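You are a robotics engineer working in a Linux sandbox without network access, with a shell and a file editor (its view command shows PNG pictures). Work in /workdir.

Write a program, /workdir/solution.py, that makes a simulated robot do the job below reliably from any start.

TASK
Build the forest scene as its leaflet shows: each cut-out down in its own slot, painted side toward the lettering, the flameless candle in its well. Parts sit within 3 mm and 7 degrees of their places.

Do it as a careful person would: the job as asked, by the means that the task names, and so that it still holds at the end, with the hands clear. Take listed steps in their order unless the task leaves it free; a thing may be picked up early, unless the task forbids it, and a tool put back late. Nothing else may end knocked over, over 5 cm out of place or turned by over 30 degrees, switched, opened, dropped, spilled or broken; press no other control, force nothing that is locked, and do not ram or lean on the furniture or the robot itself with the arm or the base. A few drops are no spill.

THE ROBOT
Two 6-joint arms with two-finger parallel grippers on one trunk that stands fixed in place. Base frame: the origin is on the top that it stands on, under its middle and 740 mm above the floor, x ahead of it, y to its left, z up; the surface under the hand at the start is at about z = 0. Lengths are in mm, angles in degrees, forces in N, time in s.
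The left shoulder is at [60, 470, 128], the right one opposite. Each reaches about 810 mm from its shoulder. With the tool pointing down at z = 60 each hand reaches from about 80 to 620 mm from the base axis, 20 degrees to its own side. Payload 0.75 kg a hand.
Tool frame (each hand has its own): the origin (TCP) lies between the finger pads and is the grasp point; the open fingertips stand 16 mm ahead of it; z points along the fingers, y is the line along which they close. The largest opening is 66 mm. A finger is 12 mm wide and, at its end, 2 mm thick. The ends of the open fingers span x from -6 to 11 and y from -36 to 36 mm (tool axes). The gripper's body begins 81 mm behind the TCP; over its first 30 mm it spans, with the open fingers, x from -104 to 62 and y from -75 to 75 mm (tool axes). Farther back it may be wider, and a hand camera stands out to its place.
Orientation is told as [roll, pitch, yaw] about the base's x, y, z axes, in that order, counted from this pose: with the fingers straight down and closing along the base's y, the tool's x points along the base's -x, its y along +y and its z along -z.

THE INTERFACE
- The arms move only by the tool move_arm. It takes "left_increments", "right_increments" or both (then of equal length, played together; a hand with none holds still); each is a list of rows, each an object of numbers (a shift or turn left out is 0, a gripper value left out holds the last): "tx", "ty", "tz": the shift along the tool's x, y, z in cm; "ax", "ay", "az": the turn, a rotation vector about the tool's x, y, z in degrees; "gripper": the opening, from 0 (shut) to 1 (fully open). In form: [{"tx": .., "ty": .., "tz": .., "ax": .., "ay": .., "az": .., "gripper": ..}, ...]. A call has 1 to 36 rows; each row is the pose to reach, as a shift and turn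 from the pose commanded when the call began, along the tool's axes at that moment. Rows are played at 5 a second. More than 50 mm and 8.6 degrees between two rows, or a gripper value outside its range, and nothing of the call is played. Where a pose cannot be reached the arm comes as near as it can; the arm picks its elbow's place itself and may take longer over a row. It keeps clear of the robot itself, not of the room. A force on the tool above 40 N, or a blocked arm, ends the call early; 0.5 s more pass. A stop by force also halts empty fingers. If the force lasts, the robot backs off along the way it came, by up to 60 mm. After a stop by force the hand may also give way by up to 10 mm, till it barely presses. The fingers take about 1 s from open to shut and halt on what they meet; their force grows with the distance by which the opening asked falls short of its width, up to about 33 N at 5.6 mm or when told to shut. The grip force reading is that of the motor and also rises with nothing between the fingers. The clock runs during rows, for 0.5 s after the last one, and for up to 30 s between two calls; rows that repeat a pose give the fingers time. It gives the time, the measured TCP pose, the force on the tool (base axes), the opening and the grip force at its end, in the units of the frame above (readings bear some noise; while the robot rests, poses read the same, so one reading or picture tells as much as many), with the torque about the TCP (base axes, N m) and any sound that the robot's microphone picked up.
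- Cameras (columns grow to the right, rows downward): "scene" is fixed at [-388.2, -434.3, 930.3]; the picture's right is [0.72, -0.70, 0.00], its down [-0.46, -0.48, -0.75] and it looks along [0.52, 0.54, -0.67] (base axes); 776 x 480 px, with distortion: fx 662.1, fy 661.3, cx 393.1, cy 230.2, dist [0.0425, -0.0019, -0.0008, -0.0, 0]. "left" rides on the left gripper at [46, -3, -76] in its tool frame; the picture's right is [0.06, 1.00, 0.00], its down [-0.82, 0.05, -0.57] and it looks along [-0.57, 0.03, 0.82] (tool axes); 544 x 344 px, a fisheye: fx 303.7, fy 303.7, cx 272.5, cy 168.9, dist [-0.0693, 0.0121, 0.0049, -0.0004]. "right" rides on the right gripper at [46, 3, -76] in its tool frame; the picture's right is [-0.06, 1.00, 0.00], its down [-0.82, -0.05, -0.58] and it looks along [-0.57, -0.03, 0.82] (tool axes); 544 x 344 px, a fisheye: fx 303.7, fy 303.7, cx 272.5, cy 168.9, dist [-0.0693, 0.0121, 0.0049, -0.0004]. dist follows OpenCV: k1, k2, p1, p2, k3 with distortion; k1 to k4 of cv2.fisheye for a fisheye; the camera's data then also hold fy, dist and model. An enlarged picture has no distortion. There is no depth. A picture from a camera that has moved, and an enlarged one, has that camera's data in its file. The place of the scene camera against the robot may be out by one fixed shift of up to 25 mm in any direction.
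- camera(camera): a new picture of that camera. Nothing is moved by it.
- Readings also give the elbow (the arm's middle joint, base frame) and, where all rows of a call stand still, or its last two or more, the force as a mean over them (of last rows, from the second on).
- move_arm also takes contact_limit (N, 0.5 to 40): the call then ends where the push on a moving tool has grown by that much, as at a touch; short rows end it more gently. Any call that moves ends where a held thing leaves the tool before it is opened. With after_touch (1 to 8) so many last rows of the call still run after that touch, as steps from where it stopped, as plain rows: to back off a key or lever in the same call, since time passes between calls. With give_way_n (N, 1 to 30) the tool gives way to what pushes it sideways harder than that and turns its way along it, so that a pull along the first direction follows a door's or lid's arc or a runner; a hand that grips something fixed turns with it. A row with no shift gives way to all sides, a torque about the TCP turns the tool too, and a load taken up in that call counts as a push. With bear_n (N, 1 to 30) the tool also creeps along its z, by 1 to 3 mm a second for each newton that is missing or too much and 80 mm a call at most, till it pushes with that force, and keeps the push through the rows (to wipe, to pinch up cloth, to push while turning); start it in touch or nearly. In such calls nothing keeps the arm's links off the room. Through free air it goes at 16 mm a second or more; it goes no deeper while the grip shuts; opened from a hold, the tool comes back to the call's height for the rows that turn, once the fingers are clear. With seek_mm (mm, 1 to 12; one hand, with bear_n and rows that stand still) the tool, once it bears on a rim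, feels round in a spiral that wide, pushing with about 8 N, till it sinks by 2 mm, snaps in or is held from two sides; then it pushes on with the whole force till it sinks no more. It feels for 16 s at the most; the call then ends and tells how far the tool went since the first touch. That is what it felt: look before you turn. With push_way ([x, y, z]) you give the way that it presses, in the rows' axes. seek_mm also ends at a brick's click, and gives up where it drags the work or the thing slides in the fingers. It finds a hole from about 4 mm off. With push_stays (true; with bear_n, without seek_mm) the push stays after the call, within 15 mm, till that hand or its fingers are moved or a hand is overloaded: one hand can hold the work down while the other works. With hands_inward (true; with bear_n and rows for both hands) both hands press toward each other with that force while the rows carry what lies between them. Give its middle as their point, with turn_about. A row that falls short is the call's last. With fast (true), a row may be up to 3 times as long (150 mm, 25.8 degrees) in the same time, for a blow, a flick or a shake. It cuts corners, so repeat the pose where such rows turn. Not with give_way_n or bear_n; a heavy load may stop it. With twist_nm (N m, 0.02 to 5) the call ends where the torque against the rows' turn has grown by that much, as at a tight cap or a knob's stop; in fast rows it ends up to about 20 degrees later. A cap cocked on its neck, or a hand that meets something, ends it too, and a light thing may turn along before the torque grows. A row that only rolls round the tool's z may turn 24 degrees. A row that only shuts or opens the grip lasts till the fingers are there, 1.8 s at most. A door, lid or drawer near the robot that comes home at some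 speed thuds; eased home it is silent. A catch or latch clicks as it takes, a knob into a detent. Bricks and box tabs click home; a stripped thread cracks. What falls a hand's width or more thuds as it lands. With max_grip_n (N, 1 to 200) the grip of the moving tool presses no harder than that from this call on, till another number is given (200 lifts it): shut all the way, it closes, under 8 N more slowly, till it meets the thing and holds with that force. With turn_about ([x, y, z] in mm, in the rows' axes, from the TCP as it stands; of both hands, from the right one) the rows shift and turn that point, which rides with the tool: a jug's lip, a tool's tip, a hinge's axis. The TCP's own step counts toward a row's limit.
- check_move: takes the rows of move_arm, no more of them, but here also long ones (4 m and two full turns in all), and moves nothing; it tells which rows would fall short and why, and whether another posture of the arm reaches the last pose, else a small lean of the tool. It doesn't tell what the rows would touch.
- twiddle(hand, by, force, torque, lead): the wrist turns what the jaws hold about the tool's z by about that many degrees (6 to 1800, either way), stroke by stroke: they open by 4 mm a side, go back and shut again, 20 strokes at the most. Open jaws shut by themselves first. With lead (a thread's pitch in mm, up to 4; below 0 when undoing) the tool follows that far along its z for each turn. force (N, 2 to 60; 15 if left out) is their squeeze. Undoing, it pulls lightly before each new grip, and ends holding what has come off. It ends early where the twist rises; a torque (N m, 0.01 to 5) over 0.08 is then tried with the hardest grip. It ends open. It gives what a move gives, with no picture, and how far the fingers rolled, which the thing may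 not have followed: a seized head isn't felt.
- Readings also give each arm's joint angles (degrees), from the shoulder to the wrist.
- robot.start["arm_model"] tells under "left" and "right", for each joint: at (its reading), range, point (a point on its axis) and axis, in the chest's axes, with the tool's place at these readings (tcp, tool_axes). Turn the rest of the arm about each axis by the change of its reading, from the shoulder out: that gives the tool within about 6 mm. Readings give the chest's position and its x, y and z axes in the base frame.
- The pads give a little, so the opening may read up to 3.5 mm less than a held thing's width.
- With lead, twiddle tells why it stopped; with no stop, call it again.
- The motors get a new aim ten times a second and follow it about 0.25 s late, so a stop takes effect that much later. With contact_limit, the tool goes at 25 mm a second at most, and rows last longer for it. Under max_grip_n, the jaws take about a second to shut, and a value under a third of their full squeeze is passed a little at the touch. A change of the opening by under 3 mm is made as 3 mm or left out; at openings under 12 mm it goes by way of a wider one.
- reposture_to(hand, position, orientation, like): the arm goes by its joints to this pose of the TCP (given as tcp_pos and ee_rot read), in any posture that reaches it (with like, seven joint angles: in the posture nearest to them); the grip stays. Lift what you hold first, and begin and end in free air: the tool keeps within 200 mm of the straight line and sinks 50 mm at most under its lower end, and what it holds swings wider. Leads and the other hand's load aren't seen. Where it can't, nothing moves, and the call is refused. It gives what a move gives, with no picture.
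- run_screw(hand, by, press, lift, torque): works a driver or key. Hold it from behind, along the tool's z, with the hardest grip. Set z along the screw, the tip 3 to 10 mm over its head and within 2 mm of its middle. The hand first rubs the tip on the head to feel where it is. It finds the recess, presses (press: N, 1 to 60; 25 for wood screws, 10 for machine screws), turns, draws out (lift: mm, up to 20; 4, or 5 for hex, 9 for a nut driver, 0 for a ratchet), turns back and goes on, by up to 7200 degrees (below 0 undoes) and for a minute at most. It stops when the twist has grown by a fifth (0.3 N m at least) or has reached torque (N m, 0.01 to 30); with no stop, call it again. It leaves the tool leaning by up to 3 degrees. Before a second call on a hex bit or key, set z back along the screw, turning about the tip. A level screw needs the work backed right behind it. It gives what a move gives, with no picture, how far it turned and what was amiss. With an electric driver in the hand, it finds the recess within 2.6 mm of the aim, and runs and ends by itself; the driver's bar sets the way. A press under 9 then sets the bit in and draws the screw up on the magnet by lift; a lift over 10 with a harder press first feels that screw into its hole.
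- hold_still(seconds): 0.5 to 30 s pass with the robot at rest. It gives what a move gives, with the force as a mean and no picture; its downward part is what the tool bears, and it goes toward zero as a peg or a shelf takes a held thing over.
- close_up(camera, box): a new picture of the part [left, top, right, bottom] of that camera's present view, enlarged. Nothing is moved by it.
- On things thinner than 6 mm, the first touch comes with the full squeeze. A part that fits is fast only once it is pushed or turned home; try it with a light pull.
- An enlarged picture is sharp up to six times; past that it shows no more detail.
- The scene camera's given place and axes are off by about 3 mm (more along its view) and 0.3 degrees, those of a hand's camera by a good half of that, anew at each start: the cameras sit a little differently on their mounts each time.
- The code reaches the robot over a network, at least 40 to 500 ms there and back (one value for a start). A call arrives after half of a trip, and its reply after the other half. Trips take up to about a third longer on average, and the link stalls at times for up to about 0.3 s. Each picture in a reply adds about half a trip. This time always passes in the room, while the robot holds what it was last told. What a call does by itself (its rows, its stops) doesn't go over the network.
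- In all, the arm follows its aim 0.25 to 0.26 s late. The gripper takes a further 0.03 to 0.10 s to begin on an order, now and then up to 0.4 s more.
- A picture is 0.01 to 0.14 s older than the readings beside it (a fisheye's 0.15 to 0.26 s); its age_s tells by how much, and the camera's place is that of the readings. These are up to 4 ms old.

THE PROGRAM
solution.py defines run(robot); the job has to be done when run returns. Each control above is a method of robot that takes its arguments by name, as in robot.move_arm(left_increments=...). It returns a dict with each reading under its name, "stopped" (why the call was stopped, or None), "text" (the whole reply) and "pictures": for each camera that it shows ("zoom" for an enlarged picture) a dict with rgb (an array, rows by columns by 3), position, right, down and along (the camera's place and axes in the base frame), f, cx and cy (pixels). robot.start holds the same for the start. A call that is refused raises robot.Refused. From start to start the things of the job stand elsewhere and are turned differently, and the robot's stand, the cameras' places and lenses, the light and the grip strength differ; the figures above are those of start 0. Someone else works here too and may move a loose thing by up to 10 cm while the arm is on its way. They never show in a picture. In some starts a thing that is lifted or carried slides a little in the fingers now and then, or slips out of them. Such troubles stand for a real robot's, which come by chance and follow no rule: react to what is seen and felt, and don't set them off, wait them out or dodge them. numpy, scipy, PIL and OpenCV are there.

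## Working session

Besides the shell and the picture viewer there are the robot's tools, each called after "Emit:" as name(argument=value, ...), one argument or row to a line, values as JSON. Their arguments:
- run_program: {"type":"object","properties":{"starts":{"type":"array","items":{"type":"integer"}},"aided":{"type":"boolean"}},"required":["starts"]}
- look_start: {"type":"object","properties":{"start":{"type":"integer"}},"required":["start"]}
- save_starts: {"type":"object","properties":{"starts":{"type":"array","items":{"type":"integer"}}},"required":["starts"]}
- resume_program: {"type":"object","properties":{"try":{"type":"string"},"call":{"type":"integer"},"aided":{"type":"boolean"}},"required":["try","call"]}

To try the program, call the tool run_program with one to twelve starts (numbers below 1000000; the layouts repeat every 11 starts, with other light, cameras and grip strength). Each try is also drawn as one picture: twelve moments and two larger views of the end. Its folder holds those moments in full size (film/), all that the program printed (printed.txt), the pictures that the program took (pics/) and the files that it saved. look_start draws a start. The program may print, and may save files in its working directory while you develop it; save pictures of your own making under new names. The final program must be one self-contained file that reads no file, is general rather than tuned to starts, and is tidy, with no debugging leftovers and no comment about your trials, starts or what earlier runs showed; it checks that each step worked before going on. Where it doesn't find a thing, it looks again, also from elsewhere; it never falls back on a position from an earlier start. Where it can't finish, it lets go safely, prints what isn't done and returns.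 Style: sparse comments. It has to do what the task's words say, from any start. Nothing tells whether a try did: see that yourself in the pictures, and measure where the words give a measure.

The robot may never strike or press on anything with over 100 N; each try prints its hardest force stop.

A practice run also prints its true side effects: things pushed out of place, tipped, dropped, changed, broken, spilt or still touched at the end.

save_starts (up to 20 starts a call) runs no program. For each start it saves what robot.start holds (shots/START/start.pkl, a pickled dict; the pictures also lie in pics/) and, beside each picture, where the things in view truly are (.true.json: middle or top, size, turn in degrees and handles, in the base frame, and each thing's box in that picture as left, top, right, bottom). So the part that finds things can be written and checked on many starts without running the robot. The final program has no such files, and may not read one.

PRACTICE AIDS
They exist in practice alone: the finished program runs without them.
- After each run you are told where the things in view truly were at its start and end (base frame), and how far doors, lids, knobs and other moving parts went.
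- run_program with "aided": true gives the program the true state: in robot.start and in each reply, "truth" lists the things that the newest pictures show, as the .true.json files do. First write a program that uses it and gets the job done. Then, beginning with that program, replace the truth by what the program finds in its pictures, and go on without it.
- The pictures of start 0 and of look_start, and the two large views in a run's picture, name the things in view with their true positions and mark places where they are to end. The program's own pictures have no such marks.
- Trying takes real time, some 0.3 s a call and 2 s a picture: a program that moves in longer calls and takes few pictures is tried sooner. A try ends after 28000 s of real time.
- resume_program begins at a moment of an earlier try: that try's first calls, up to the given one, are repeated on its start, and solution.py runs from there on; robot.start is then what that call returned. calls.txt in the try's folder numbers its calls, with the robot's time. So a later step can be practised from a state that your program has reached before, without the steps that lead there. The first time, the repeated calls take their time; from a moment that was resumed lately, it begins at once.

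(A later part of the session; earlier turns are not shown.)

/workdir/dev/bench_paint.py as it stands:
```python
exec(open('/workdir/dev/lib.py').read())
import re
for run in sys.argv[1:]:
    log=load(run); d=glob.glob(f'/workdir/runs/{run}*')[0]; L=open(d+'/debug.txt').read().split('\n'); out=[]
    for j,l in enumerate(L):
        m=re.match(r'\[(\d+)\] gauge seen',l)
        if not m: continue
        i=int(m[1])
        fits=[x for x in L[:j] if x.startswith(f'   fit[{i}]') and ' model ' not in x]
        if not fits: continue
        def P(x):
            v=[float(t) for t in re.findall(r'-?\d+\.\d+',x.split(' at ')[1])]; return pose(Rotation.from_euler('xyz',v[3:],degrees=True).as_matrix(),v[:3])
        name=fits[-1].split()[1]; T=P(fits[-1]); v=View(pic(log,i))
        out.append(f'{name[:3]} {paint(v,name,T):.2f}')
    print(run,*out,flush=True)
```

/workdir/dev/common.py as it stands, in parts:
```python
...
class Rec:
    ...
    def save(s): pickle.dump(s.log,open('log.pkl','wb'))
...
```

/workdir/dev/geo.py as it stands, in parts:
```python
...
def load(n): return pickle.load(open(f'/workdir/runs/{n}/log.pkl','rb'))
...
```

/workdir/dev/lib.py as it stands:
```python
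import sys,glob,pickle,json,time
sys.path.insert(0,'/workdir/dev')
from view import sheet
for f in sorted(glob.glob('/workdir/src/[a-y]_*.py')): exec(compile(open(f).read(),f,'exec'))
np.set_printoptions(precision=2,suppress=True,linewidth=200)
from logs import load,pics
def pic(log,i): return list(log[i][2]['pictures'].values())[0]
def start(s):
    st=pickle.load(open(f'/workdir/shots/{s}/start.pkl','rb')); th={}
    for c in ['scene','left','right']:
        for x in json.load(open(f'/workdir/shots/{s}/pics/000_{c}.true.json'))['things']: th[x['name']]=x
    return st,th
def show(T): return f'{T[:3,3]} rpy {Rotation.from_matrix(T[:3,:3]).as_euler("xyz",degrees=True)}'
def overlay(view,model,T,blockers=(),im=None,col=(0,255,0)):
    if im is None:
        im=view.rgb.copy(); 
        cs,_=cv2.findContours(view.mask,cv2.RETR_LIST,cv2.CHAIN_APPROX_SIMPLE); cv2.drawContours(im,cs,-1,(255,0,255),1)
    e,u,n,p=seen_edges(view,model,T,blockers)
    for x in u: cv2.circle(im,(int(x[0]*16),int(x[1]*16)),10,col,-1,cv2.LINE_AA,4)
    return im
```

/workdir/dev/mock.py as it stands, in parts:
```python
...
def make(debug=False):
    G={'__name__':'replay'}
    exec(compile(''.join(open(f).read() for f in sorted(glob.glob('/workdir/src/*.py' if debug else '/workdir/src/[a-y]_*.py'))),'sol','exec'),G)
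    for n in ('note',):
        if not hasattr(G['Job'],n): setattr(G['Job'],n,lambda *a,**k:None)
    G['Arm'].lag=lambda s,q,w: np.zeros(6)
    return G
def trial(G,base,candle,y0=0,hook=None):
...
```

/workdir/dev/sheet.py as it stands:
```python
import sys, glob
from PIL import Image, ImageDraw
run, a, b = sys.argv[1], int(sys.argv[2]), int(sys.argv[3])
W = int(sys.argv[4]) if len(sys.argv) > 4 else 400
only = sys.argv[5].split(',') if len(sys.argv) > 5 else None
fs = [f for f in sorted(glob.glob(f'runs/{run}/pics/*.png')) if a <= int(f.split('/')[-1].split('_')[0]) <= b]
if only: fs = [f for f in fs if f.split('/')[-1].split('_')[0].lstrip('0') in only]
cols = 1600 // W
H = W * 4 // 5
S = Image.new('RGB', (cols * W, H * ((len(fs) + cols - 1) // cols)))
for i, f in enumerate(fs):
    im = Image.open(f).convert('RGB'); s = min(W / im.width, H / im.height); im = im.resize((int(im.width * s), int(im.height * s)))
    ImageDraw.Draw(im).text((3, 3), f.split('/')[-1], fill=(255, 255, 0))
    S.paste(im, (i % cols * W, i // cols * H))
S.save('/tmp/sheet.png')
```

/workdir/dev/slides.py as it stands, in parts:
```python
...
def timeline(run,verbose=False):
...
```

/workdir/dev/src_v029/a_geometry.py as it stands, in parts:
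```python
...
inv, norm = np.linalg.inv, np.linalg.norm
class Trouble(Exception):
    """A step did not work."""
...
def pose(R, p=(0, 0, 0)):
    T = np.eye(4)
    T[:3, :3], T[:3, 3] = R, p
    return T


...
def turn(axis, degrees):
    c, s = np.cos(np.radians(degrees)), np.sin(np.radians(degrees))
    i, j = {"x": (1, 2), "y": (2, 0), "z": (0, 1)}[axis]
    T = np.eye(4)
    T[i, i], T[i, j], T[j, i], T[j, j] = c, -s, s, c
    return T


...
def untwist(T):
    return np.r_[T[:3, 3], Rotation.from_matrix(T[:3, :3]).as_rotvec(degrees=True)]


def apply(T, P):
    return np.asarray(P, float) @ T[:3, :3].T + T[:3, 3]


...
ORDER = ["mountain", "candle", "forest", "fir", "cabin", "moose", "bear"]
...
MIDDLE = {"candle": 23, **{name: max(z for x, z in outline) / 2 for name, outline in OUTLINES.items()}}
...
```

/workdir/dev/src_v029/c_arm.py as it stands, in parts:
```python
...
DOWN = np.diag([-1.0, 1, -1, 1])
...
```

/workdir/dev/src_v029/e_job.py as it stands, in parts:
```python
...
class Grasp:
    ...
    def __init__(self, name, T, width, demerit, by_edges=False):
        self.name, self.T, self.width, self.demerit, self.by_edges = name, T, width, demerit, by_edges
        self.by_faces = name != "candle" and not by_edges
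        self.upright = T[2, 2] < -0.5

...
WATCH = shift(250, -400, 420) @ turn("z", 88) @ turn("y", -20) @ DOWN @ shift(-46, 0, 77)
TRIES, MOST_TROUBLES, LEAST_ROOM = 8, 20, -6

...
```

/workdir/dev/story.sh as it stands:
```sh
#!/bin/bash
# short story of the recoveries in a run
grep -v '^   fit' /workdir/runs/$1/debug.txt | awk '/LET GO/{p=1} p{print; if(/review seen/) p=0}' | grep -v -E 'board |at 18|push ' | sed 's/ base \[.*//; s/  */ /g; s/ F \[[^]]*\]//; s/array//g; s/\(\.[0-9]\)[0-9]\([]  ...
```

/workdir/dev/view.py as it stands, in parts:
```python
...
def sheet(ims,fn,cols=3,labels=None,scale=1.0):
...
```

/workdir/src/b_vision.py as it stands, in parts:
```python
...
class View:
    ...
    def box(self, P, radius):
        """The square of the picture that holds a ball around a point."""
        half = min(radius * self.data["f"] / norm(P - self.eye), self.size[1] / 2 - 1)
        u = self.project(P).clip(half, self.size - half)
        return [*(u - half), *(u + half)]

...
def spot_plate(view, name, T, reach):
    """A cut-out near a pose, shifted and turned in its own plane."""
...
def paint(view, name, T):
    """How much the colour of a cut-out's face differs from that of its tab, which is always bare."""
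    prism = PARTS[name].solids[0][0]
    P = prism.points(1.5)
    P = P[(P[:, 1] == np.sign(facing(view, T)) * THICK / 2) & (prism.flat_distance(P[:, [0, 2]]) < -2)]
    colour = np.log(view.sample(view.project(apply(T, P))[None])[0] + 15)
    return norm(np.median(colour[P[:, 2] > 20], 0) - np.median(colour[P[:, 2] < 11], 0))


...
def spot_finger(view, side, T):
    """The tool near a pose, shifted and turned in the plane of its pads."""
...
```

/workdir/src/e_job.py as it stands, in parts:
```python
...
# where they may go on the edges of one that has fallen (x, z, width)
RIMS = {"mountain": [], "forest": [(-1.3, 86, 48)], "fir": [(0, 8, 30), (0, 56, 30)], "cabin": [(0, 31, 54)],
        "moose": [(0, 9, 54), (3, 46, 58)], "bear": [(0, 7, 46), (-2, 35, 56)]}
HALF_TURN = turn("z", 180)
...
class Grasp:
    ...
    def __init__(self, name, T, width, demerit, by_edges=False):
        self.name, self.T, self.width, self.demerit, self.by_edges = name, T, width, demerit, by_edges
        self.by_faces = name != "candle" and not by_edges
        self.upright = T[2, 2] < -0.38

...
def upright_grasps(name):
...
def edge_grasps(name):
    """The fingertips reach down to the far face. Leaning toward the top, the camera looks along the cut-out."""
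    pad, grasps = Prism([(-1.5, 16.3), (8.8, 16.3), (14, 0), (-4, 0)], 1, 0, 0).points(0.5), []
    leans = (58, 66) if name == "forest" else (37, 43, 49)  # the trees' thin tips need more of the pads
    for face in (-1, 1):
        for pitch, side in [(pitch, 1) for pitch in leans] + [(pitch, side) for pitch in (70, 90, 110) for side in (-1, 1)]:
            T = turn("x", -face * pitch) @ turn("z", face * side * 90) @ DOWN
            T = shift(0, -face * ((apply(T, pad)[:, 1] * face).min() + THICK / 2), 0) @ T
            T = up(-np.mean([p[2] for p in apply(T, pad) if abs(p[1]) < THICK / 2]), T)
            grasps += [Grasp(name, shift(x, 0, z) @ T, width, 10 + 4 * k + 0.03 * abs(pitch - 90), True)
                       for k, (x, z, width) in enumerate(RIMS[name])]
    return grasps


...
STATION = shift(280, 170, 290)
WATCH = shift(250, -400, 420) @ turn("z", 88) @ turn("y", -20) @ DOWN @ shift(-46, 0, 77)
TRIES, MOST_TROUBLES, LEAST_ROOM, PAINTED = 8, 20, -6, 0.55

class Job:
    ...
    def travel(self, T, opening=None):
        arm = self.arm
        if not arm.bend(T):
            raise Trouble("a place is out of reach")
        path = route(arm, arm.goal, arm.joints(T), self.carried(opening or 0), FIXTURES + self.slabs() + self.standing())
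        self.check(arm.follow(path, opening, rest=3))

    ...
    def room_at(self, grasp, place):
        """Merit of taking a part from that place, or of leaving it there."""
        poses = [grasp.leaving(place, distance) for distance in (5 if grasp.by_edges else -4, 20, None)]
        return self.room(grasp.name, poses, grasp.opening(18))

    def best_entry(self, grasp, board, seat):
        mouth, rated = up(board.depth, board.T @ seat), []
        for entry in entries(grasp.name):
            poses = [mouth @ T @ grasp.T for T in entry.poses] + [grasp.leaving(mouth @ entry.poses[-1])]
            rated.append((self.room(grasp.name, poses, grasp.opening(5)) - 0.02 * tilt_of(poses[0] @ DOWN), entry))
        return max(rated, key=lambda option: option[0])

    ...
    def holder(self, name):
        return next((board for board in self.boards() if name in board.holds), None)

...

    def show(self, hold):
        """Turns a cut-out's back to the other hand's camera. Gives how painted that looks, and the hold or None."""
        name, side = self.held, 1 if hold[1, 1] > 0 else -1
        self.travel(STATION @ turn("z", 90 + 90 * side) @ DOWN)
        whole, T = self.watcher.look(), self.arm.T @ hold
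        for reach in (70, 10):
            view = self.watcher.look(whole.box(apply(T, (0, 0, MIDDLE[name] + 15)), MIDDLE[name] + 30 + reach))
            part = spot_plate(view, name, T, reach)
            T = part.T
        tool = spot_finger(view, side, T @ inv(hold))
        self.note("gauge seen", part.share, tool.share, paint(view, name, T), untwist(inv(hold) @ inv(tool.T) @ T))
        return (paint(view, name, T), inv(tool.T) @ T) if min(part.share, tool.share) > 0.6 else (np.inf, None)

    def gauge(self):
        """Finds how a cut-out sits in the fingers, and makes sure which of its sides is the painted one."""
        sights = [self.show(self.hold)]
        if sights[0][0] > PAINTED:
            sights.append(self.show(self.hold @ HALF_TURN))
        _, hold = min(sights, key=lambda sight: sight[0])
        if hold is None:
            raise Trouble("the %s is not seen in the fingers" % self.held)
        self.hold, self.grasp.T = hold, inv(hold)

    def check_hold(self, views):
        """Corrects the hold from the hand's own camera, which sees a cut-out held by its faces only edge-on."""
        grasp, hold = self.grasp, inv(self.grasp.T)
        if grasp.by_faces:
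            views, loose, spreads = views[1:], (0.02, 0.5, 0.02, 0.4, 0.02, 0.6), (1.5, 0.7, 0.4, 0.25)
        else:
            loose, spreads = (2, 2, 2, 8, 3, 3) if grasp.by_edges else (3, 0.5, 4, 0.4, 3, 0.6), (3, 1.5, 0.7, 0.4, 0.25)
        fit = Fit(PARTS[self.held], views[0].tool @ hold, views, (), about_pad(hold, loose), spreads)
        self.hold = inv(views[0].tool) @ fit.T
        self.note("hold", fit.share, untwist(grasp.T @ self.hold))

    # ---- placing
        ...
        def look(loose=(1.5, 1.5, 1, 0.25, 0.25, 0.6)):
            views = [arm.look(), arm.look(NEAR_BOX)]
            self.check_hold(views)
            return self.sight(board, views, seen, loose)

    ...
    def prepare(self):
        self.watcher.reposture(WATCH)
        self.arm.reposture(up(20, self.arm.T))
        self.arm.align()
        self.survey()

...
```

```bash
cd /workdir && grep -v '^   fit' runs/031_start30/debug.txt | sed 's/ base \[.*//; s/  */ /g; s/array//g' | awk -F'[][]' '($2>=0 && $2<=62) || ($2>=147 && $2<=260)' | cut -c1-170
```

```text
[8] board rack 0.88 F [-6, 16, -8] 
[8] offset [ -0.00 0.05 -0.03 0.57 -1.55 -0.00] ['[294.29 -0.70 16.00] [ 0.00 0.00 -90.72]'] F [-6, 16, -8] 
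[11] board base 0.87 F [6, -9, 7] 
[11] offset [ 0.00 0.08 -0.09 0.61 -1.60 0.02] ['[204.81 203.61 30.00] [ 0.00 0.00 149.20]', '[294.38 -1.42 16.00] [ 0.00 0.00 -90.71]'] F [6, -9, 7] 
[14] board base 0.9 F [-2, 9, -4] 
[14] offset [ 0.00 0.02 0.01 0.57 -1.54 1.21] ['[206.01 204.27 30.00] [ 0.00 0.00 150.41]', '[295.16 0.49 16.00] [ 0.00 0.00 -89.51]'] F [-2, 9, -4] 
[17] board rack 0.86 F [9, -5, 5] 
[17] offset [ -0.00 -0.02 0.08 0.61 -1.69 1.17] ['[206.00 203.56 30.00] [ 0.00 0.00 150.38]', '[295.71 401.47 16.00] [ 0.00 0.00 -89.48]', '[295.15 -0.27 16.00] [ 0.00 0.
[17] ==== mountain grasp [ 3.50 0.00 92.00] [ 0.00 0.00 0.00] cpu 0.5 F [9, -5, 5] 
[25] pinched 5.0 [ -0.33 0.79 -0.70 -0.18 0.13 -0.02] F [0, 1, -2] 
[30] gauge seen 0.95 1.0 0.05465498 [ -0.76 -0.00 -1.14 -0.00 -0.06 0.00] F [-9, 12, -11] T -87 -66 foot 167 tilt 1
[35] gauge seen 0.68 0.99 1.07868 [ -0.05 -0.00 -2.21 -0.00 0.91 -0.00] F [-4, 7, -5] T -78 -60 foot 168 tilt 0
[39] board base 0.88 F [8, -12, 8] 
[42] hold 0.95 [ -0.00 0.22 0.00 -0.07 0.00 -0.12] F [0, -1, 6] 
[42] at 18 [ -1.35 -1.43 21.67 0.20 0.69 -0.02] F [0, -1, 6] T -3 -3 foot 23 tilt 4
[50] hold 0.91 [ -0.00 0.22 0.00 -0.07 0.00 -0.11] F [5, -10, -1] 
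[50] seen [ -0.12 -0.87 2.45 -0.10 -0.23 0.22] F [5, -10, -1] T -4 -2 foot 3 tilt 5
[53] hold 0.9 [ -0.00 0.22 0.00 -0.07 0.00 -0.12] F [5, -8, -2] 
[53] seen [ 0.50 -0.30 2.15 -0.21 -0.20 -0.02] F [5, -8, -2] T -3 -1 foot 3 tilt 5
[54] push [ -0.36 0.52 0.99 -0.01 0.21 -0.39] F [1, -1, 5] 
[55] push [ 2.55 -0.13 -0.11 0.18 0.02 -0.17] F [-8, 12, -3] 
[56] push [ 1.39 1.10 -0.26 0.03 -0.24 -0.13] F [5, -13, 0] 
[58] hold 0.9 [ -0.00 0.17 0.00 -0.05 0.00 -0.10] F [5, -13, 0] 
[59] push [ -0.74 0.22 0.85 0.13 0.02 -0.10] F [1, 2, 4] 
[59] home seen [ -0.74 0.22 0.85 0.13 0.02 -0.10] F [1, 2, 4] T -0 -1 foot -12 tilt 1
[147] review seen forest 0.9 [ 0.32 0.32 0.11 -0.57 -0.29 -0.05] F [1, -3, 5] T 1 -0 foot -12 tilt 0
[147] ==== fir grasp [ 3.50 0.00 88.00] [ 0.00 0.00 0.00] cpu 0.8 F [1, -3, 5] 
[153] pinched 5.5 [ -0.48 -0.96 -0.08 0.21 -0.11 -0.05] F [3, -5, 6] 
[158] gauge seen 0.91 0.99 0.0778466 [ -0.68 0.00 -0.10 0.00 0.05 -0.00] F [9, -14, 9] T -23 8 foot 174 tilt 1
[163] gauge seen 0.9 0.97 0.9964259 [ -0.80 0.00 -4.93 0.00 0.98 0.00] F [3, -5, -1] T -15 10 foot 168 tilt 0
[167] board base 0.92 F [8, -11, 8] 
[170] hold 0.77 [ -0.00 -0.24 0.00 -0.24 0.00 0.16] F [-1, -2, 6] 
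[170] at 18 [ 0.16 -0.24 21.46 -0.64 0.24 0.18] F [-1, -2, 6] T 9 0 foot 14 tilt 13
[178] hold 0.77 [ -0.00 -0.17 0.00 -0.22 0.00 0.13] F [3, -6, -3] 
[178] seen [ 0.65 -0.45 1.04 -0.36 -0.29 -0.02] F [3, -6, -3] T 9 0 foot -6 tilt 13
[179] push [ -0.94 0.48 3.69 -0.04 0.28 0.43] F [-4, -2, 15] 
[180] push [ -0.93 -1.50 3.70 0.06 0.28 0.31] F [-6, 9, 6] 
[181] push [ -0.73 2.08 3.26 0.52 0.30 -0.09] F [3, -12, 3] 
[181] TROUBLE the fir does not find its seat F [3, -12, 3] 
[187] gauge seen 0.9 0.99 0.10307839 [ 0.13 0.02 -4.98 -0.00 -0.18 -0.00] F [-9, 11, -10] T -25 6 foot 168 tilt 1
[192] gauge seen 0.9 1.0 0.9978367 [ -1.56 -0.06 -17.58 0.00 1.11 -0.00] F [-7, 10, -9] T -17 11 foot 156 tilt 0
[196] board base 0.92 F [7, -11, 8] 
[199] hold 0.72 [ -0.00 -0.04 0.00 0.11 0.00 0.22] F [1, -2, 6] 
[199] at 18 [ 0.18 -2.04 22.43 -0.38 0.38 0.66] F [1, -2, 6] T -5 -1 foot 8 tilt 14
[207] hold 0.74 [ -0.00 0.21 0.00 0.26 0.00 0.38] F [4, -2, 11] 
[207] seen [ -2.78 -0.12 4.75 0.16 0.55 0.39] F [4, -2, 11] T -7 -1 foot -9 tilt 15
[214] hold 0.75 [ 0.00 0.35 0.00 0.34 -0.00 0.32] F [12, -11, 22] 
[214] seen [ -0.92 0.11 4.95 0.26 0.21 -0.29] F [12, -11, 22] T -6 -0 foot -9 tilt 15
[215] push [ -4.40 1.11 5.03 0.48 1.20 -0.21] F [12, -8, 25] 
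[216] push [ -4.76 0.21 4.32 0.19 0.80 0.11] F [0, 7, 11] 
[217] push [ -1.13 1.06 5.57 0.28 0.90 0.24] F [10, -14, 10] 
[217] TROUBLE the fir does not find its seat F [10, -14, 10] 
[223] gauge seen 0.92 1.0 0.16122976 [ 2.36 -0.03 -7.54 -0.02 -2.16 0.00] F [10, -13, 9] T -20 6 foot 153 tilt 3
[228] gauge seen 0.91 0.99 1.0035433 [ -3.45 0.04 -7.30 0.02 2.76 0.01] F [-1, -1, -4] T -13 10 foot 156 tilt 2
[232] board base 0.93 F [7, -10, 5] 
[235] hold 0.88 [ 0.00 -0.15 0.00 -0.23 -0.00 -0.05] F [0, -1, 5] 
[235] at 18 [ 2.73 -5.06 18.77 -1.73 -0.28 0.19] F [0, -1, 5] T -6 -5 foot 16 tilt 14
[243] hold 0.87 [ 0.00 -0.16 -0.00 -0.23 -0.00 -0.07] F [6, -10, 0] 
[243] seen [ 0.75 0.62 1.46 0.25 -0.31 0.17] F [6, -10, 0] T -8 -1 foot -1 tilt 14
[246] hold 0.88 [ 0.00 -0.19 0.00 -0.24 -0.00 -0.05] F [4, -8, -2] 
[246] seen [ 0.23 -0.49 2.71 0.11 -0.25 0.05] F [4, -8, -2] T -9 -1 foot 1 tilt 14
[247] push [ 1.31 0.28 -1.69 0.00 -0.35 0.05] F [2, -1, 5] 
[248] push [ 3.25 0.33 -2.10 -0.20 -0.64 -0.01] F [-10, 10, -3] 
[249] push [ 1.34 0.21 -0.30 -0.01 -0.03 -0.11] F [9, -11, 0] 
[251] hold 0.8 [ 0.00 -0.05 0.00 -0.18 -0.00 -0.03] F [9, -11, 0] 
[252] push [ -1.21 1.09 1.62 -0.01 0.05 0.09] F [4, -5, 16] 
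[252] home seen [ -1.21 1.09 1.62 -0.01 0.05 0.09] F [4, -5, 16] T -1 0 foot -12 tilt 1
[257] board base 0.89 F [7, -7, 2] 
[258] review seen mountain 0.85 [ -0.45 -0.29 0.14 0.17 -0.14 -0.06] F [7, -7, 2] T 0 -1 foot -12 tilt 0
[259] review seen candle 0.65 [ -0.93 -0.64 1.30 0.81 -0.58 0.00] F [7, -7, 2] T -1 -0 foot -12 tilt 0
[260] review seen forest 0.9 [ 0.37 0.39 0.06 -0.65 -0.31 -0.09] F [7, -7, 2] T 1 -0 foot -12 tilt 0
```

```bash
cd /workdir && python3 dev/score.py 031; grep -v '^   fit' runs/031_start28/debug.txt | sed 's/ base \[.*//; s/  */ /g; s/array//g' | awk -F'[][]' '($2>=235 && $2<=334)' | grep -v -E 'hold |board ' | cut -c1-150; dev/story.sh 031_start28 130 | grep -E '====|pinched|TROUBLE' | head -20; dev/story.sh 031_start29 130 | grep -E '====|pinched|TROUBLE' | head -6
```

```text
031_start27 mou 0.8/0 can 0.2/0 for 1.1/0 fir 0.4/0 cab 0.7/0 moo 1.2/0 bea 0.8/0 |
031_start28 mou 0.5/0 can 0.9/0 for 147.9/90 fir 0.8/0 cab 1.3/0 moo 0.8/0 bea 1.7/0 | 133:base[134.0, 215.0] 133:mountain tilt 4 y -5.2 200:base[119.0, 207.0] 277:base[116.0, 211.0] 326:mountain tilt 1 y -0.4
031_start29 mou 0.5/0 can 0.6/0 for 164.9/90 fir 0.8/0 cab 0.4/0 moo 0.6/0 bea 0.3/0 |
031_start30 mou 0.8/0 can 1.3/0 for 0.9/0 fir 0.8/0 cab 0.6/0 moo 0.5/0 bea 0.4/0 | 366:moose tilt 14 y -0.1 384:moose tilt 18 y 39.2 397:moose tilt 6 y -3.2 406:moose tilt 13 y -0.3 407:moose tilt 3 y -0.2 410:moose tilt 0 y -0.3
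[235] ==== fir grasp [ 3.50 0.00 70.00] [ 0.00 0.00 0.00] cpu 0.7 F [-5, 20, -7] 
[241] pinched 5.5 [ 0.56 -0.19 0.97 -0.14 0.07 0.23] F [-3, 5, 4] 
[246] gauge seen 0.87 1.0 0.0904189 [ 0.40 0.00 0.77 0.00 0.23 -0.00] F [10, -14, 9] T 185 121 foot 190 tilt 1
[251] gauge seen 0.87 0.99 1.1842244 [ -0.50 -0.00 -4.85 -0.00 -0.35 0.00] F [8, -9, 4] T 182 117 foot 185 tilt 1
[260] at 18 [ -0.22 -0.39 19.83 0.21 -0.04 0.06] F [-2, 1, 8] T -8 -1 foot 8 tilt 12
[268] seen [ -0.89 -0.52 3.71 -0.25 -0.06 -0.23] F [-5, 11, 14] T -9 0 foot -8 tilt 11
[275] seen [ 0.01 -0.54 3.56 -0.33 -0.15 -0.12] F [-8, 7, 22] T -8 0 foot -8 tilt 10
[276] push [ 4.98 -0.06 2.30 -0.13 -1.04 -0.03] F [0, 4, 18] 
[277] push [ 4.17 1.95 2.35 0.23 -1.17 -0.36] F [4, -16, 0] 
[278] push [ 0.77 0.76 4.26 -0.05 -0.31 -0.14] F [-2, 12, 11] 
[278] TROUBLE the fir does not go in F [-2, 12, 11] 
[284] gauge seen 0.88 0.99 0.13766807 [ -3.91 -0.08 -11.50 -0.01 3.37 -0.02] F [-10, 11, -11] T 191 126 foot 176 tilt 3
[289] gauge seen 0.88 0.99 1.1294366 [ 3.20 0.08 -11.38 0.01 -3.06 -0.02] F [2, -3, 5] T 187 119 foot 177 tilt 4
[295] at 18 [ 2.29 -1.37 18.13 1.00 -0.69 0.36] F [2, 0, 7] T 12 -7 foot 16 tilt 13
[303] seen [ -0.08 0.80 2.37 0.46 -0.23 0.07] F [-1, 1, -8] T 10 -4 foot 1 tilt 14
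[306] seen [ 0.81 0.07 2.62 0.22 -0.37 -0.05] F [-1, -2, -5] T 11 -3 foot 1 tilt 14
[307] push [ 0.49 0.80 -1.44 0.23 0.01 -0.04] F [-2, -2, 6] 
[308] push [ -1.87 0.34 -1.30 0.33 0.40 0.01] F [-3, 14, -4] 
[309] push [ 0.55 0.39 1.14 -0.04 0.14 0.29] F [1, -11, 3] 
[312] push [ 1.55 0.07 1.60 -0.08 -0.46 -0.21] F [1, -10, 2] 
[312] home seen [ 1.55 0.07 1.60 -0.08 -0.46 -0.21] F [1, -10, 2] T 1 -3 foot -12 tilt 3
[318] review seen mountain 0.82 [ -0.06 -4.59 0.00 3.83 0.11 -0.02] F [0, 0, 4] T 0 -4 foot -12 tilt 4
[319] review seen candle 0.65 [ 0.37 -0.36 1.16 0.10 0.14 0.00] F [0, 0, 4] T 1 0 foot -12 tilt 0
[320] review seen fir 0.76 [ 0.12 -0.42 0.89 0.37 0.21 -0.07] F [0, 0, 4] T 0 -1 foot -12 tilt 0
[320] ==== mountain grasp [ 3.50 0.00 92.00] [ 0.00 0.00 0.00] cpu 0.4 F [0, 0, 4] 
[326] pinched 4.9 [ -0.79 0.26 -0.23 0.07 0.04 0.03] F [0, -2, 7] 
[332] review seen mountain 0.82 [ -0.01 0.05 -0.06 0.14 0.09 -0.01] F [2, 12, -6] T -0 0 foot -12 tilt 0
[333] review seen candle 0.65 [ 0.38 -0.37 1.04 0.06 0.06 0.00] F [2, 12, -6] T 1 0 foot -12 tilt 0
[334] review seen fir 0.74 [ 0.23 -0.50 1.11 0.43 0.27 -0.07] F [2, 12, -6] T 0 -1 foot -12 tilt 0
[334] ==== cabin grasp [ -0.86 0.00 62.69] [ 0.00 -18.00 180.00] cpu 0.7 F [2, 12, -6] 
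[115] TROUBLE the forest has slipped out of the fingers 
[125] ==== forest grasp ('edges', ([ 0.0, -1.0, -0.0]), ([ -0.0, -0.0, 1.0])) cpu 0.3 
[132] pinched 47.0 [ -0.3 0.2 2.0 0.2 0.0 0.1] 
[133] TROUBLE the forest has slipped out of the fingers 
[139] ==== forest grasp ('edges', ([ 0.0, -1.0, -0.0]), ([ -0.0, 0.0, -1.0])) cpu 0.3 
[146] pinched 47.0 [ 1.0 -0.3 0.0 -0.2 -0.0 0.2] 
[152] ==== forest grasp ('edges', ([ 0.0, -0.8, -0.5]), ([ -0.0, -0.5, 0.8])) cpu 0.3 
[155] TROUBLE the forest is not where it was 
[161] ==== forest grasp ('edges', ([ 0.0, -1.0, -0.0]), ([ -0.0, 0.0, -1.0])) cpu 0.2 
[167] pinched 46.4 [ 0.1 0.3 0.1 0.1 0.0 0.0] 
[172] ==== forest grasp ('edges', ([ 0.0, -0.8, -0.5]), ([ -0.0, -0.5, 0.8])) cpu 0.3 
[179] pinched 0.0 [ -0.3 0.6 -0.4 -0.2 -0.2 -0.0] 
[179] TROUBLE the grip on the forest failed 
[193] ==== forest grasp ('edges', ([ 0.0, -0.8, -0.5]), ([ -0.0, -0.5, 0.8])) cpu 0.3 
[200] pinched 0.0 [ 0.6 1.9 -1.7 -0.6 -0.0 -0.1] 
[200] TROUBLE the grip on the forest failed 
[232] TROUBLE the forest is not found 
[235] ==== fir grasp [ 3.5 0.0 70.0] [ 0.0 0.0 0.0] cpu 0.7 
[241] pinched 5.5 [ 0.5 -0.1 0.9 -0.1 0.0 0.2] 
[278] TROUBLE the fir does not go in 
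[108] TROUBLE the forest has slipped out of the fingers 
[114] ==== forest grasp ('edges', ([ 0.0, -1.0, -0.0]), ([ -0.0, 0.0, -1.0])) cpu 0.3 
[121] pinched 46.4 [ -0.5 -0.2 0.6 0.0 0.0 -0.2] 
[127] ==== forest grasp ('edges', ([ 0.0, -0.8, -0.5]), ([ -0.0, -0.5, 0.8])) cpu 0.3 
[134] pinched 17.9 [ -0.0 0.7 0.0 -0.0 -0.0 -0.2] 
[134] TROUBLE the grip on the forest failed 
```

```bash
cd /workdir && cat dev/slides.py; for d in runs/0{19,20,23,26,27,29,30,31}_*; do grep -E '====|gauge seen' $d/debug.txt | sed 's/ F \[.*//; s/\[ */[ /g; s/\]/ ]/g' | python3 -c "
import sys,re
name='';out=[]
for l in sys.stdin:
    if '====' in l: name=l.split('====')[1].split()[0]; continue
    v=[float(x) for x in re.findall(r'-?\d+\.\d+',l[l.rindex('['):])]
    if len(v)==6 and (abs(v[2])>3.5 or abs(v[0])>3.5 or abs(v[4])>2.5): out.append(f'{name[:3]}({v[0]:.0f},{v[2]:.0f},{v[4]:.0f})')
if out: print('$d'[5:],*out)
"; done
```

```text
import sys; exec(open('/workdir/dev/lib.py').read())
import pickle,glob
def timeline(run,verbose=False):
    d=sorted(glob.glob(f'/workdir/runs/{run}*'))[0]; log=pickle.load(open(d+'/log.pkl','rb'))
    last=None; out=[]
    for i,(n,k,o) in enumerate(log):
        if isinstance(o,str) or 'left_tcp_pos' not in o: continue
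        w=o['left_width']; R=Rotation.from_euler('xyz',o['left_ee_rot'],degrees=True).as_matrix(); T=pose(R,o['left_tcp_pos'])@DOWN
        for x in o.get('truth',[]):
            if ('cut-out' in x['name'] and w<8) or ('candle' in x['name'] and 30<w<40):
                p=apply(inv(T),x['centre'])
                if norm(p)<75 and abs(p[1])<16: out.append((i,n,o['time_s'],x['name'].split()[0],p,x['tilt'],tilt_of(T@DOWN),o['left_grip_force'],T[:3,3]))
    return out
if __name__=='__main__':
    a,b=int(sys.argv[2]),int(sys.argv[3])
    for r in timeline(sys.argv[1]):
        if a<=r[0]<=b: print(r[0],r[1],r[2],r[3],r[4],'tilt',r[5],'tool tilt %.1f'%r[6],'grip',r[7],r[8])
019_start0 mou(-2,-9,1)
019_start7 for(-18,-2,7) for(-16,-3,6) for(-17,-2,7) for(-4,4,4) for(-16,-3,6) for(-17,-4,7) for(-1,4,2) for(-9,-14,2) for(-17,-4,7) for(-17,-5,7) for(-2,4,3) for(-3,4,3) for(-16,-4,6) for(-6,-13,1) for(-17,-4,7) for(-17,-4,7) for(-17,-4,7) for(-17,-4,7) for(-17,-5,7) for(-15,-3,6) for(-17,-4,7) for(-15,-4,6) for(-16,-4,6) for(-18,-4,7) for(-17,-3,7) for(-17,-4,7) for(-3,5,4) for(-16,-4,6) for(-17,-4,7) for(-16,-4,6) for(-17,-4,7) for(-4,5,4) for(-7,2,7) for(-16,-4,6) for(-17,-3,7) for(-16,-3,6) for(-3,5,3) for(-16,-4,6) for(-4,-13,0) for(-17,-5,7)
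019_start9 mou(-0,-4,-0) mou(1,-12,0)
020_start11 bea(-7,-2,3)
020_start13 mou(1,-13,-0) cab(-3,-1,3)
020_start15 cab(-0,-4,0)
020_start7 for(-5,-3,2)
020_start9 bea(0,-4,-1)
026_start1 mou(-1,-4,0)
026_start4 mou(-1,-5,-0)
026_start5 fir(1,-18,-0)
026_start6 mou(-1,-4,-0) fir(0,-7,-1)
026_start7 for(-10,-15,6)
027_start0 mou(-2,-4,-0) mou(5,-10,-3) fir(-0,-4,0) moo(5,-1,-4) bea(0,-4,-1)
027_start1 mou(-1,-5,0) mou(4,-21,-4) for(-4,-1,3) fir(-4,-5,4) bea(0,-4,-1)
027_start4 for(-4,-2,3) for(-3,-3,3) for(-3,-3,3) for(-8,-6,7) fir(-4,-3,3) fir(5,-8,-3) cab(3,-8,-3) cab(-0,-8,-0) cab(-0,-6,0) cab(-1,-5,1) moo(-5,-4,6) moo(-3,-3,4) bea(-2,-4,-0) bea(-4,0,0)
027_start5 for(-3,-8,4) bea(-0,-4,-0)
029_start18 mou(-0,-14,-0) mou(-4,-23,3) for(3,-11,1) fir(-0,-4,0)
029_start19 for(1,4,-0) fir(-0,-8,-0) fir(-5,-9,3) cab(-1,-5,2)
029_start22 moo(-0,-4,0)
029_start23 mou(0,-4,-0) fir(0,-9,0) moo(1,-4,-0)
029_start24 for(5,-4,0) fir(-2,-6,0)
029_start25 mou(0,-5,-0) for(-17,-26,11) moo(3,4,-1) bea(0,-4,-1)
029_start26 bea(2,-4,-2)
030_start6 mou(-0,-8,-0) moo(4,-3,-5) bea(-0,-4,-1)
030_start7 bea(0,-4,-1)
030_start8 cab(-5,-7,3)
031_start27 for(2,3,-3) for(-4,4,6) moo(-44,-15,7) bea(-44,9,19)
031_start28 mou(-1,-4,-0) fir(-0,-5,-0) fir(-4,-12,3) fir(3,-11,-3) cab(-1,-7,2) cab(0,-7,-2) moo(2,-1,-4) moo(-15,-42,21) bea(-8,-18,-1)
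031_start29 mou(-2,-28,0) mou(-2,-23,4) cab(-1,-4,0) cab(1,-5,0) moo(11,39,-18) bea(1,-4,-1) bea(-10,-23,1)
031_start30 for(-1,-32,0) for(1,-27,3) fir(-1,-5,1) fir(0,-5,-0) fir(-2,-18,1) fir(2,-8,-2) fir(-3,-7,3) moo(40,-37,7) moo(10,-4,-12) moo(1,-10,21) moo(-4,3,18) bea(-0,-4,-1) bea(-6,-21,-2)grep: runs/023_start100/debug.txt: No such file or directory
grep: runs/023_start101/debug.txt: No such file or directory
grep: runs/023_start102/debug.txt: No such file or directory
grep: runs/023_start103/debug.txt: No such file or directory
grep: runs/023_start104/debug.txt: No such file or directory
grep: runs/023_start105/debug.txt: No such file or directory
```

```bash
cd /workdir && cat > dev/slides2.py <<'E'
import sys; sys.argv=sys.argv[:1]+sys.argv[1:]
exec(open('/workdir/dev/slides.py').read().split("if __name__")[0])
import itertools
for d in sorted(sum((glob.glob(f'/workdir/runs/{r}_*') for r in sys.argv[1:]),[])):
    try: tl=timeline(d.split('/')[-1]+'/../'+d.split('/')[-1]) if 0 else None
    except Exception: pass
    try: log=pickle.load(open(d+'/log.pkl','rb'))
    except Exception: continue
    rows=[]
    for i,(n,k,o) in enumerate(log):
        if isinstance(o,str) or 'left_tcp_pos' not in o: continue
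        w=o['left_width']; T=pose(Rotation.from_euler('xyz',o['left_ee_rot'],degrees=True).as_matrix(),o['left_tcp_pos'])@DOWN
        for x in o.get('truth',[]):
            if ('cut-out' in x['name'] and 3<w<8) or ('candle' in x['name'] and 30<w<40):
                p=apply(inv(T),x['centre'])
                if norm(p)<85 and abs(p[1])<16: rows.append((x['name'].split()[0],i,o['time_s'],p))
    out=[]
    for name,g in itertools.groupby(rows,key=lambda r:r[0]):
        g=list(g); ev=[f"{b[3][2]-a[3][2]:+.0f}@{b[1]-g[0][1]}" for a,b in zip(g,g[1:]) if abs(b[3][2]-a[3][2])>2.6]
        if ev: out.append(f"{name[:3]}[{' '.join(ev)}]")
    if out: print(d.split('/')[-1],*out)
E
timeout 500 python3 dev/slides2.py 019 020 026 027 029 030 031 | cut -c1-200
```

```text
019_start0 mou[+10@6] for[+3@2]
019_start3 for[-3@2]
019_start7 mou[+5@6] for[+15@1]
020_start10 fla[-3@2] for[-5@2 -4@9] cab[+3@2] moo[+4@9]
020_start11 for[+3@2]
020_start12 mou[+4@2] for[+7@9] cab[+3@2 -3@9] moo[-3@2] bea[+3@6]
020_start13 mou[+3@2 +6@12 +6@24] cab[+6@2]
020_start14 for[-4@2] fir[+4@2] cab[+3@2]
020_start15 cab[+4@1]
020_start7 for[+3@2]
020_start9 for[+7@2] fir[+3@2] cab[-5@2 -3@9] moo[+3@2] bea[+3@2 +3@9]
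026_start0 mou[+3@2] for[+4@2]
026_start1 mou[+8@2] for[-3@2 +8@6] fir[+4@9] cab[+3@2] moo[-3@2]
026_start2 fla[+5@11 -3@19 +4@29 +3@31]
026_start3 for[-3@2] cab[+3@2]
026_start4 mou[+5@2] cab[+4@6] bea[+5@2]
026_start5 fir[+18@3]
026_start6 mou[+3@2] fir[+6@2]
026_start7 fla[-3@2 +3@5] for[+11@1]
027_start0 mou[+4@2 +10@6] fla[+5@2] fir[+6@2] moo[+5@2]
027_start1 mou[+8@2 +22@18 -25@56] fla[+3@15] for[+3@9] fir[+13@6 -4@27 -7@73] cab[+3@2 -3@9] bea[+6@2]
027_start2 fla[+4@2] for[-3@2 +3@52] cab[+4@2] moo[+3@1]
027_start3 fla[-4@2] for[-3@2]
027_start4 fla[+5@36 +5@58] for[+5@150 +3@198 -3@206] fir[+7@49] cab[+3@13 +6@39 +5@63 +3@65 +3@111] moo[+3@63 +3@224 -4@225]
027_start5 fla[-3@2 -4@6] for[+4@2 -4@10] fir[-3@71] cab[+3@2] moo[-3@2] bea[+3@2]
029_start16 fla[-3@2 -4@6] for[-3@10] cab[+3@2]
029_start18 mou[+13@1 +3@6 -12@34 +14@35 +4@36] for[+12@6 +6@31] fir[+5@2]
029_start19 for[+6@9] fir[+4@1 +5@2 +4@6 +6@9] cab[+7@2]
029_start20 fla[-3@2] for[+8@2] fir[+4@2] cab[-4@2 -4@9]
029_start21 for[-7@2 -3@6] moo[+3@9]
029_start22 for[+3@2]
029_start23 mou[+5@2 +7@9] fla[+5@2] for[+4@6] fir[+9@2] cab[+4@2 -3@9] moo[-3@2]
029_start24 fla[+5@2] for[-3@2] fir[+5@2] cab[+3@2]
029_start25 mou[+7@2] fla[-4@2] for[+22@1] fir[+3@6] cab[+3@2 +6@9] bea[+3@2]
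029_start26 fla[+3@2] for[+3@2] bea[+4@2]
030_start10 for[-7@2 -3@6 +11@21 +18@45 -4@73]
030_start6 mou[+9@2 +4@6] for[+21@33 +3@70] moo[+3@2 -8@89 +3@91] bea[+3@21]
030_start7 fla[-4@2 +3@5] for[+3@2 +7@6] cab[+7@105 -6@132 +3@134 -3@169 +4@175 +7@204 -3@223] bea[+3@2]
030_start8 for[-3@30 +3@37] fir[+5@125] cab[+32@4 -29@18 +4@20]
031_start27 fla[-4@6] for[-3@2 -3@23] cab[+3@2]
031_start28 mou[+5@2] fla[+3@2 +4@3] for[+3@27 +11@73] fir[+6@6 +3@17] cab[+5@2]
031_start29 mou[+27@1] fla[-4@2] cab[+3@2] bea[+3@2]
031_start30 for[+29@3] fir[+5@6 +7@35 +6@36 -4@62] moo[-4@70]
```

```bash
cd /workdir && python3 - <<'E'
p='src/e_job.py'; s=open(p).read()
old=s[s.index("    def show(self, hold):"):s.index("    def check_hold(self, views):")]
new='''    def gauge(self):
        """Shows a cut-out's bare side to the other hand's camera, which sees how it sits in the fingers."""
        name = self.held
        for hold in (self.hold, self.hold @ HALF_TURN):
            side = 1 if hold[1, 1] > 0 else -1
            self.travel(STATION @ turn("z", 90 + 90 * side) @ DOWN)
            whole, T = self.watcher.look(), self.arm.T @ hold
            for reach in (70, 10):
                view = self.watcher.look(whole.box(apply(T, (0, 0, MIDDLE[name] + 15)), MIDDLE[name] + 30 + reach))
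                part = spot_plate(view, name, T, reach)
                T = part.T
            if paint(view, name, T) < 0.75:
                break
        tool = spot_finger(view, side, T @ inv(hold))
        self.note("gauge seen", part.share, tool.share, float(paint(view, name, T)), untwist(inv(hold) @ inv(tool.T) @ T))
        if min(part.share, tool.share) < 0.6 or paint(view, name, T) >= 0.75:
            raise Trouble("the %s is not seen in the fingers" % name)
        self.hold = inv(tool.T) @ T
        self.grasp.T = inv(self.hold)

'''
s=s.replace(old,new)
s=s.replace("TRIES, MOST_TROUBLES, LEAST_ROOM, PAINTED = 8, 20, -6, 0.55","TRIES, MOST_TROUBLES, LEAST_ROOM = 8, 20, -6")
s=s.replace("self.upright = T[2, 2] < -0.38","self.upright = T[2, 2] < -0.5")
s=s.replace('''    leans = (58, 66) if name == "forest" else (37, 43, 49)  # the trees' thin tips need more of the pads
    for face in (-1, 1):
        for pitch, side in [(pitch, 1) for pitch in leans] + [(pitch, side) for pitch in (70, 90, 110) for side in (-1, 1)]:
''','''    for face in (-1, 1):
        for pitch, side in [(37, 1), (43, 1), (49, 1)] + [(pitch, side) for pitch in (70, 90, 110) for side in (-1, 1)]:
''')
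s=s.replace('''RIMS = {"mountain": [], "forest": [(-1.3, 86, 48)], "fir": [(0, 8, 30), (0, 56, 30)], "cabin": [(0, 31, 54)],''','''RIMS = {"mountain": [], "forest": [], "fir": [(0, 8, 30), (0, 56, 30)], "cabin": [(0, 31, 54)],''')
open(p,'w').write(s)
E
python3 dev/sheet.py 029_start25 0 400 400 >/dev/null; grep -E '====|gauge seen' runs/029_start25/debug.txt | cut -c1-60; ls runs/029_start25/pics | grep right.png
```

```text
[19] ==== mountain grasp [ -3.50   0.00  92.00] [  0.00   0.
[30] gauge seen 0.96 1.0 [  0.10  -0.00  -5.21  -0.00  -0.06
[60] ==== candle grasp [  6.45   0.00  29.58] [  0.00  24.00
[93] ==== forest grasp [-45.80   0.00  68.53] [  0.00  18.00
[106] gauge seen 0.97 1.0 [-17.14  -0.00 -26.44  -0.00  11.3
[130] ==== fir grasp [ -3.50   0.00  88.00] [  0.00   0.00 1
[142] gauge seen 0.92 1.0 [ -1.55   0.00   0.78   0.00   0.2
[172] ==== cabin grasp [ -0.86   0.00  62.69] [  0.00 -18.00
[184] gauge seen 0.95 1.0 [ -0.25   0.00   1.44   0.00  -0.0
[214] ==== moose grasp [  5.80   0.00  52.53] [  0.00  18.00
[227] gauge seen 0.93 1.0 [  2.58  -0.00   3.65  -0.00  -0.7
[257] ==== bear grasp [  0.50   0.00  45.00] [  0.00   0.00 
[269] gauge seen 0.91 1.0 [  0.38  -0.00  -3.73  -0.00  -1.3
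000_right.png
036_right.png
127_right.png
168_right.png
214_right.png
260_right.png
305_right.png
```

```bash
cd /workdir && python3 - <<'E'
from PIL import Image
import glob
fs=['runs/029_start25/pics/%03d_zoom.png'%i for i in (38,129,170,216,262,307)]
r=sorted(glob.glob('runs/031_start27/pics/*_right.png'))[1:]
fs+=[f[:-13]+'%03d_zoom.png'%(int(f[-13:-10])+2) for f in r[1::2]]
S=Image.new('RGB',(6*260,520))
for i,f in enumerate(fs[:12]): S.paste(Image.open(f).convert('RGB').resize((260,260)),(i%6*260,i//6*260))
S.save('/tmp/sheet.png')
E
```

```text
(no output)
```

View /tmp/sheet.png

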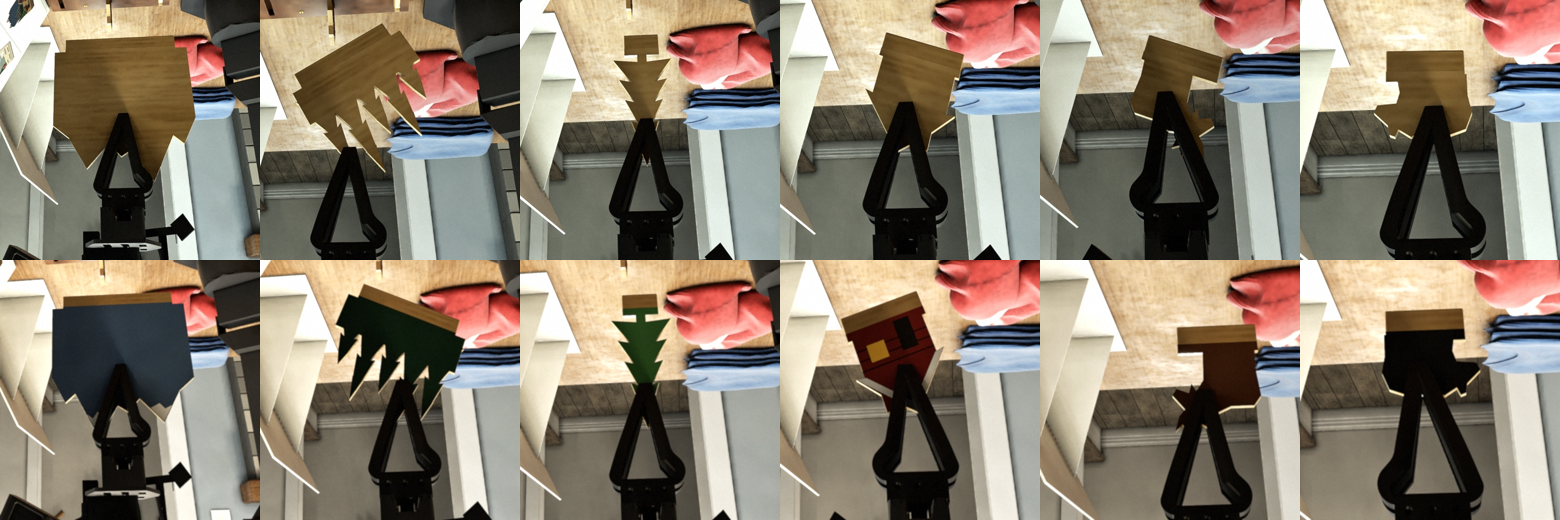

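```bash
cd /workdir && python3 - <<'E'
p='src/b_vision.py'; s=open(p).read()
s=s.replace('''    return norm(np.median(colour[P[:, 2] > 20], 0) - np.median(colour[P[:, 2] < 11], 0))''','''    return norm(np.median(colour[np.abs(P[:, 2] - 22) < 8], 0) - np.median(colour[P[:, 2] < 11], 0))''')
s=s.replace('"""How much the colour of a cut-out\'s face differs from that of its tab, which is always bare."""','"""How much the colour above a cut-out\'s tab differs from that of the tab, which is always bare."""')
open(p,'w').write(s)
E
timeout 500 python3 dev/bench_paint.py 029_start16 029_start17 029_start18 029_start19 029_start20 029_start21 029_start22 029_start23 029_start24 029_start25 029_start26 030_start8 031_start27 031_start28 031_start29 031_start30
cat > /tmp/pads.py <<'E'
import sys; sys.path.insert(0,'/workdir/dev')
import mock,glob,numpy as np,pickle
G=mock.make(); g=type('g',(),G)
G['PADS']['forest']=[(-21,52),(-21,60),(-21,68),(-21,76),(-40,46),(-40,54),(-40,62)]
G['PADS']['fir']=[(0,46),(0,54),(0,62),(0,70),(0,80)]
G['PADS']['cabin']=[(0,38),(0,46),(0,54),(2,62)]
for d in sorted(glob.glob('/workdir/runs/029_*')):
    log=pickle.load(open(d+'/log.pkl','rb')); t={x['name']:x for x in log[0][2]['truth']}
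    b=t['slotted scene base']; y0=t['mountain cut-out']['centre'][1]-400
    rob,job=mock.trial(G,(*b['centre'][:2],b['yaw']),(350,170),y0); job.prepare(); out=[]
    for n in g.ORDER[:5]:
        if n in ('forest','fir','cabin'):
            h=job.holder(n); src=h.T@h.holds[n]; gs=g.upright_grasps(n); row=[]
            for k in range(len(G['PADS'][n])):
                row.append(max(job.room_at(x,src)+job.best_entry(x,job.base,job.base.seats[n])[0]-x.demerit+k for x in gs[18*k:18*k+18]))
            out.append(n[:3]+' '+' '.join('%5.1f'%r for r in row))
        if job.holder(n): del job.holder(n).holds[n]
        job.base.holds[n]=job.base.seats[n]
    print(d[-2:],'%4d'%b['yaw'],' | '.join(out),flush=True)
E
timeout 400 python3 /tmp/pads.py
```

```text
029_start16 mou 0.06 for 0.17 fir 0.18 cab 0.01 moo 0.02 bea 0.05
029_start17 mou 0.10 for 0.13 fir 0.16 cab 0.05 moo 0.03 bea 0.11
029_start18 mou 0.07 mou 0.03 for 0.14 for 0.11 fir 0.21 cab 0.11 moo 0.06 bea 0.01
029_start19 mou 0.08 for 0.10 fir 0.11 fir 0.12 cab 0.07 moo 0.04 bea 0.10
029_start20 mou 0.12 for 0.13 fir 0.19 cab 0.06 moo 0.06 bea 0.04
029_start21 mou 0.13 for 0.11 mou 0.09 fir 0.24 cab 0.09 moo 0.21 bea 0.12
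029_start22 mou 0.12 for 0.14 fir 0.22 cab 0.08 moo 0.04 bea 0.07
029_start23 mou 0.08 for 0.10 fir 0.17 cab 0.01 moo 0.02 bea 0.07
029_start24 mou 0.06 for 0.11 fir 0.18 cab 0.03 moo 0.03 bea 0.06
029_start25 mou 0.08 for 0.12 fir 0.22 cab 0.05 moo 0.03 bea 0.08
029_start26 mou 0.15 for 0.12 fir 0.17 cab 0.07 moo 0.05 bea 0.05
030_start8 mou 0.07 for 0.08 for 0.11 fir 0.15 fir 0.09 cab 1.51 cab 1.58 moo 0.17 bea 0.06
031_start27 mou 0.09 mou 0.98 for 0.16 for 2.02 fir 0.16 fir 0.96 cab 0.03 cab 1.53 moo 0.07 moo 0.05 bea 0.07 bea 2.31
031_start28 mou 0.10 mou 0.97 for 0.13 fir 0.22 fir 0.94 fir 0.13 fir 0.92 cab 0.10 cab 1.42 moo 0.01 moo 0.21 bea 0.07 bea 2.31
031_start29 mou 0.05 mou 0.98 for 0.11 fir 0.23 fir 0.88 cab 0.14 cab 1.64 moo 0.06 moo 0.20 bea 0.05 bea 2.36
031_start30 mou 0.09 mou 0.99 for 0.11 for 2.00 fir 0.19 fir 0.99 fir 0.15 fir 1.00 fir 0.14 fir 0.97 cab 0.07 cab 1.46 moo 0.03 moo 0.31 moo 0.23 moo 1.48 moo 0.22 moo 1.39 bea 0.11 bea 2.33
16  -50 for   5.1   6.1   6.9   8.0   7.1   8.0   9.0 | fir   6.6   7.5   9.3  10.9  12.1 | cab   9.7  12.0  13.0  13.4
17  -50 for   5.1   6.1   6.9   8.0   7.1   8.0   9.0 | fir   6.6   7.5   9.3  10.9  12.1 | cab   9.7  12.0  13.0  13.4
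18  -53 for   5.1   6.1   6.9   8.0   7.1   8.0   9.0 | fir   6.6   7.5   9.3  10.9  12.1 | cab   8.9  11.0  11.0  12.5
19  150 for   2.2   5.1   6.8   8.0   7.1   8.0   9.0 | fir   5.5   7.3   9.3  10.9  12.1 | cab   9.7  12.0  13.0  13.4
20   81 for   2.2   5.1   6.6   8.0   7.1   8.0   9.0 | fir   5.5   7.3   9.3  10.3  11.7 | cab   9.7  12.0  13.0  13.4
21  117 for   1.3   4.0   4.9   6.3   5.8   6.3   7.6 | fir   4.0   6.2   7.4   9.0  10.0 | cab   9.7  12.0  13.0  13.4
22  -34 for   5.1   6.1   6.9   8.0   7.1   8.0   9.0 | fir   6.6   7.5   9.3  10.3  11.7 | cab   9.7  12.0  13.0  13.4
23  147 for   5.1   6.1   6.9   8.0   7.1   8.0   9.0 | fir   6.6   7.5   9.3  10.9  12.1 | cab   9.7  12.0  13.0  13.4
24 -179 for   5.1   6.1   6.9   8.0   7.1   8.0   9.0 | fir   6.6   7.5   9.3  10.9  12.1 | cab   9.7  12.0  13.0  13.4
25  105 for   1.3   4.7   4.9   6.3   5.8   6.3   7.6 | fir   4.0   6.2   7.4   9.0  10.0 | cab   9.7  12.0  13.0  13.4
26  -38 for   5.1   6.1   6.9   8.0   7.1   8.0   9.0 | fir   6.6   7.5   9.3  10.9  12.1 | cab   9.7  12.0  13.0  13.4
```

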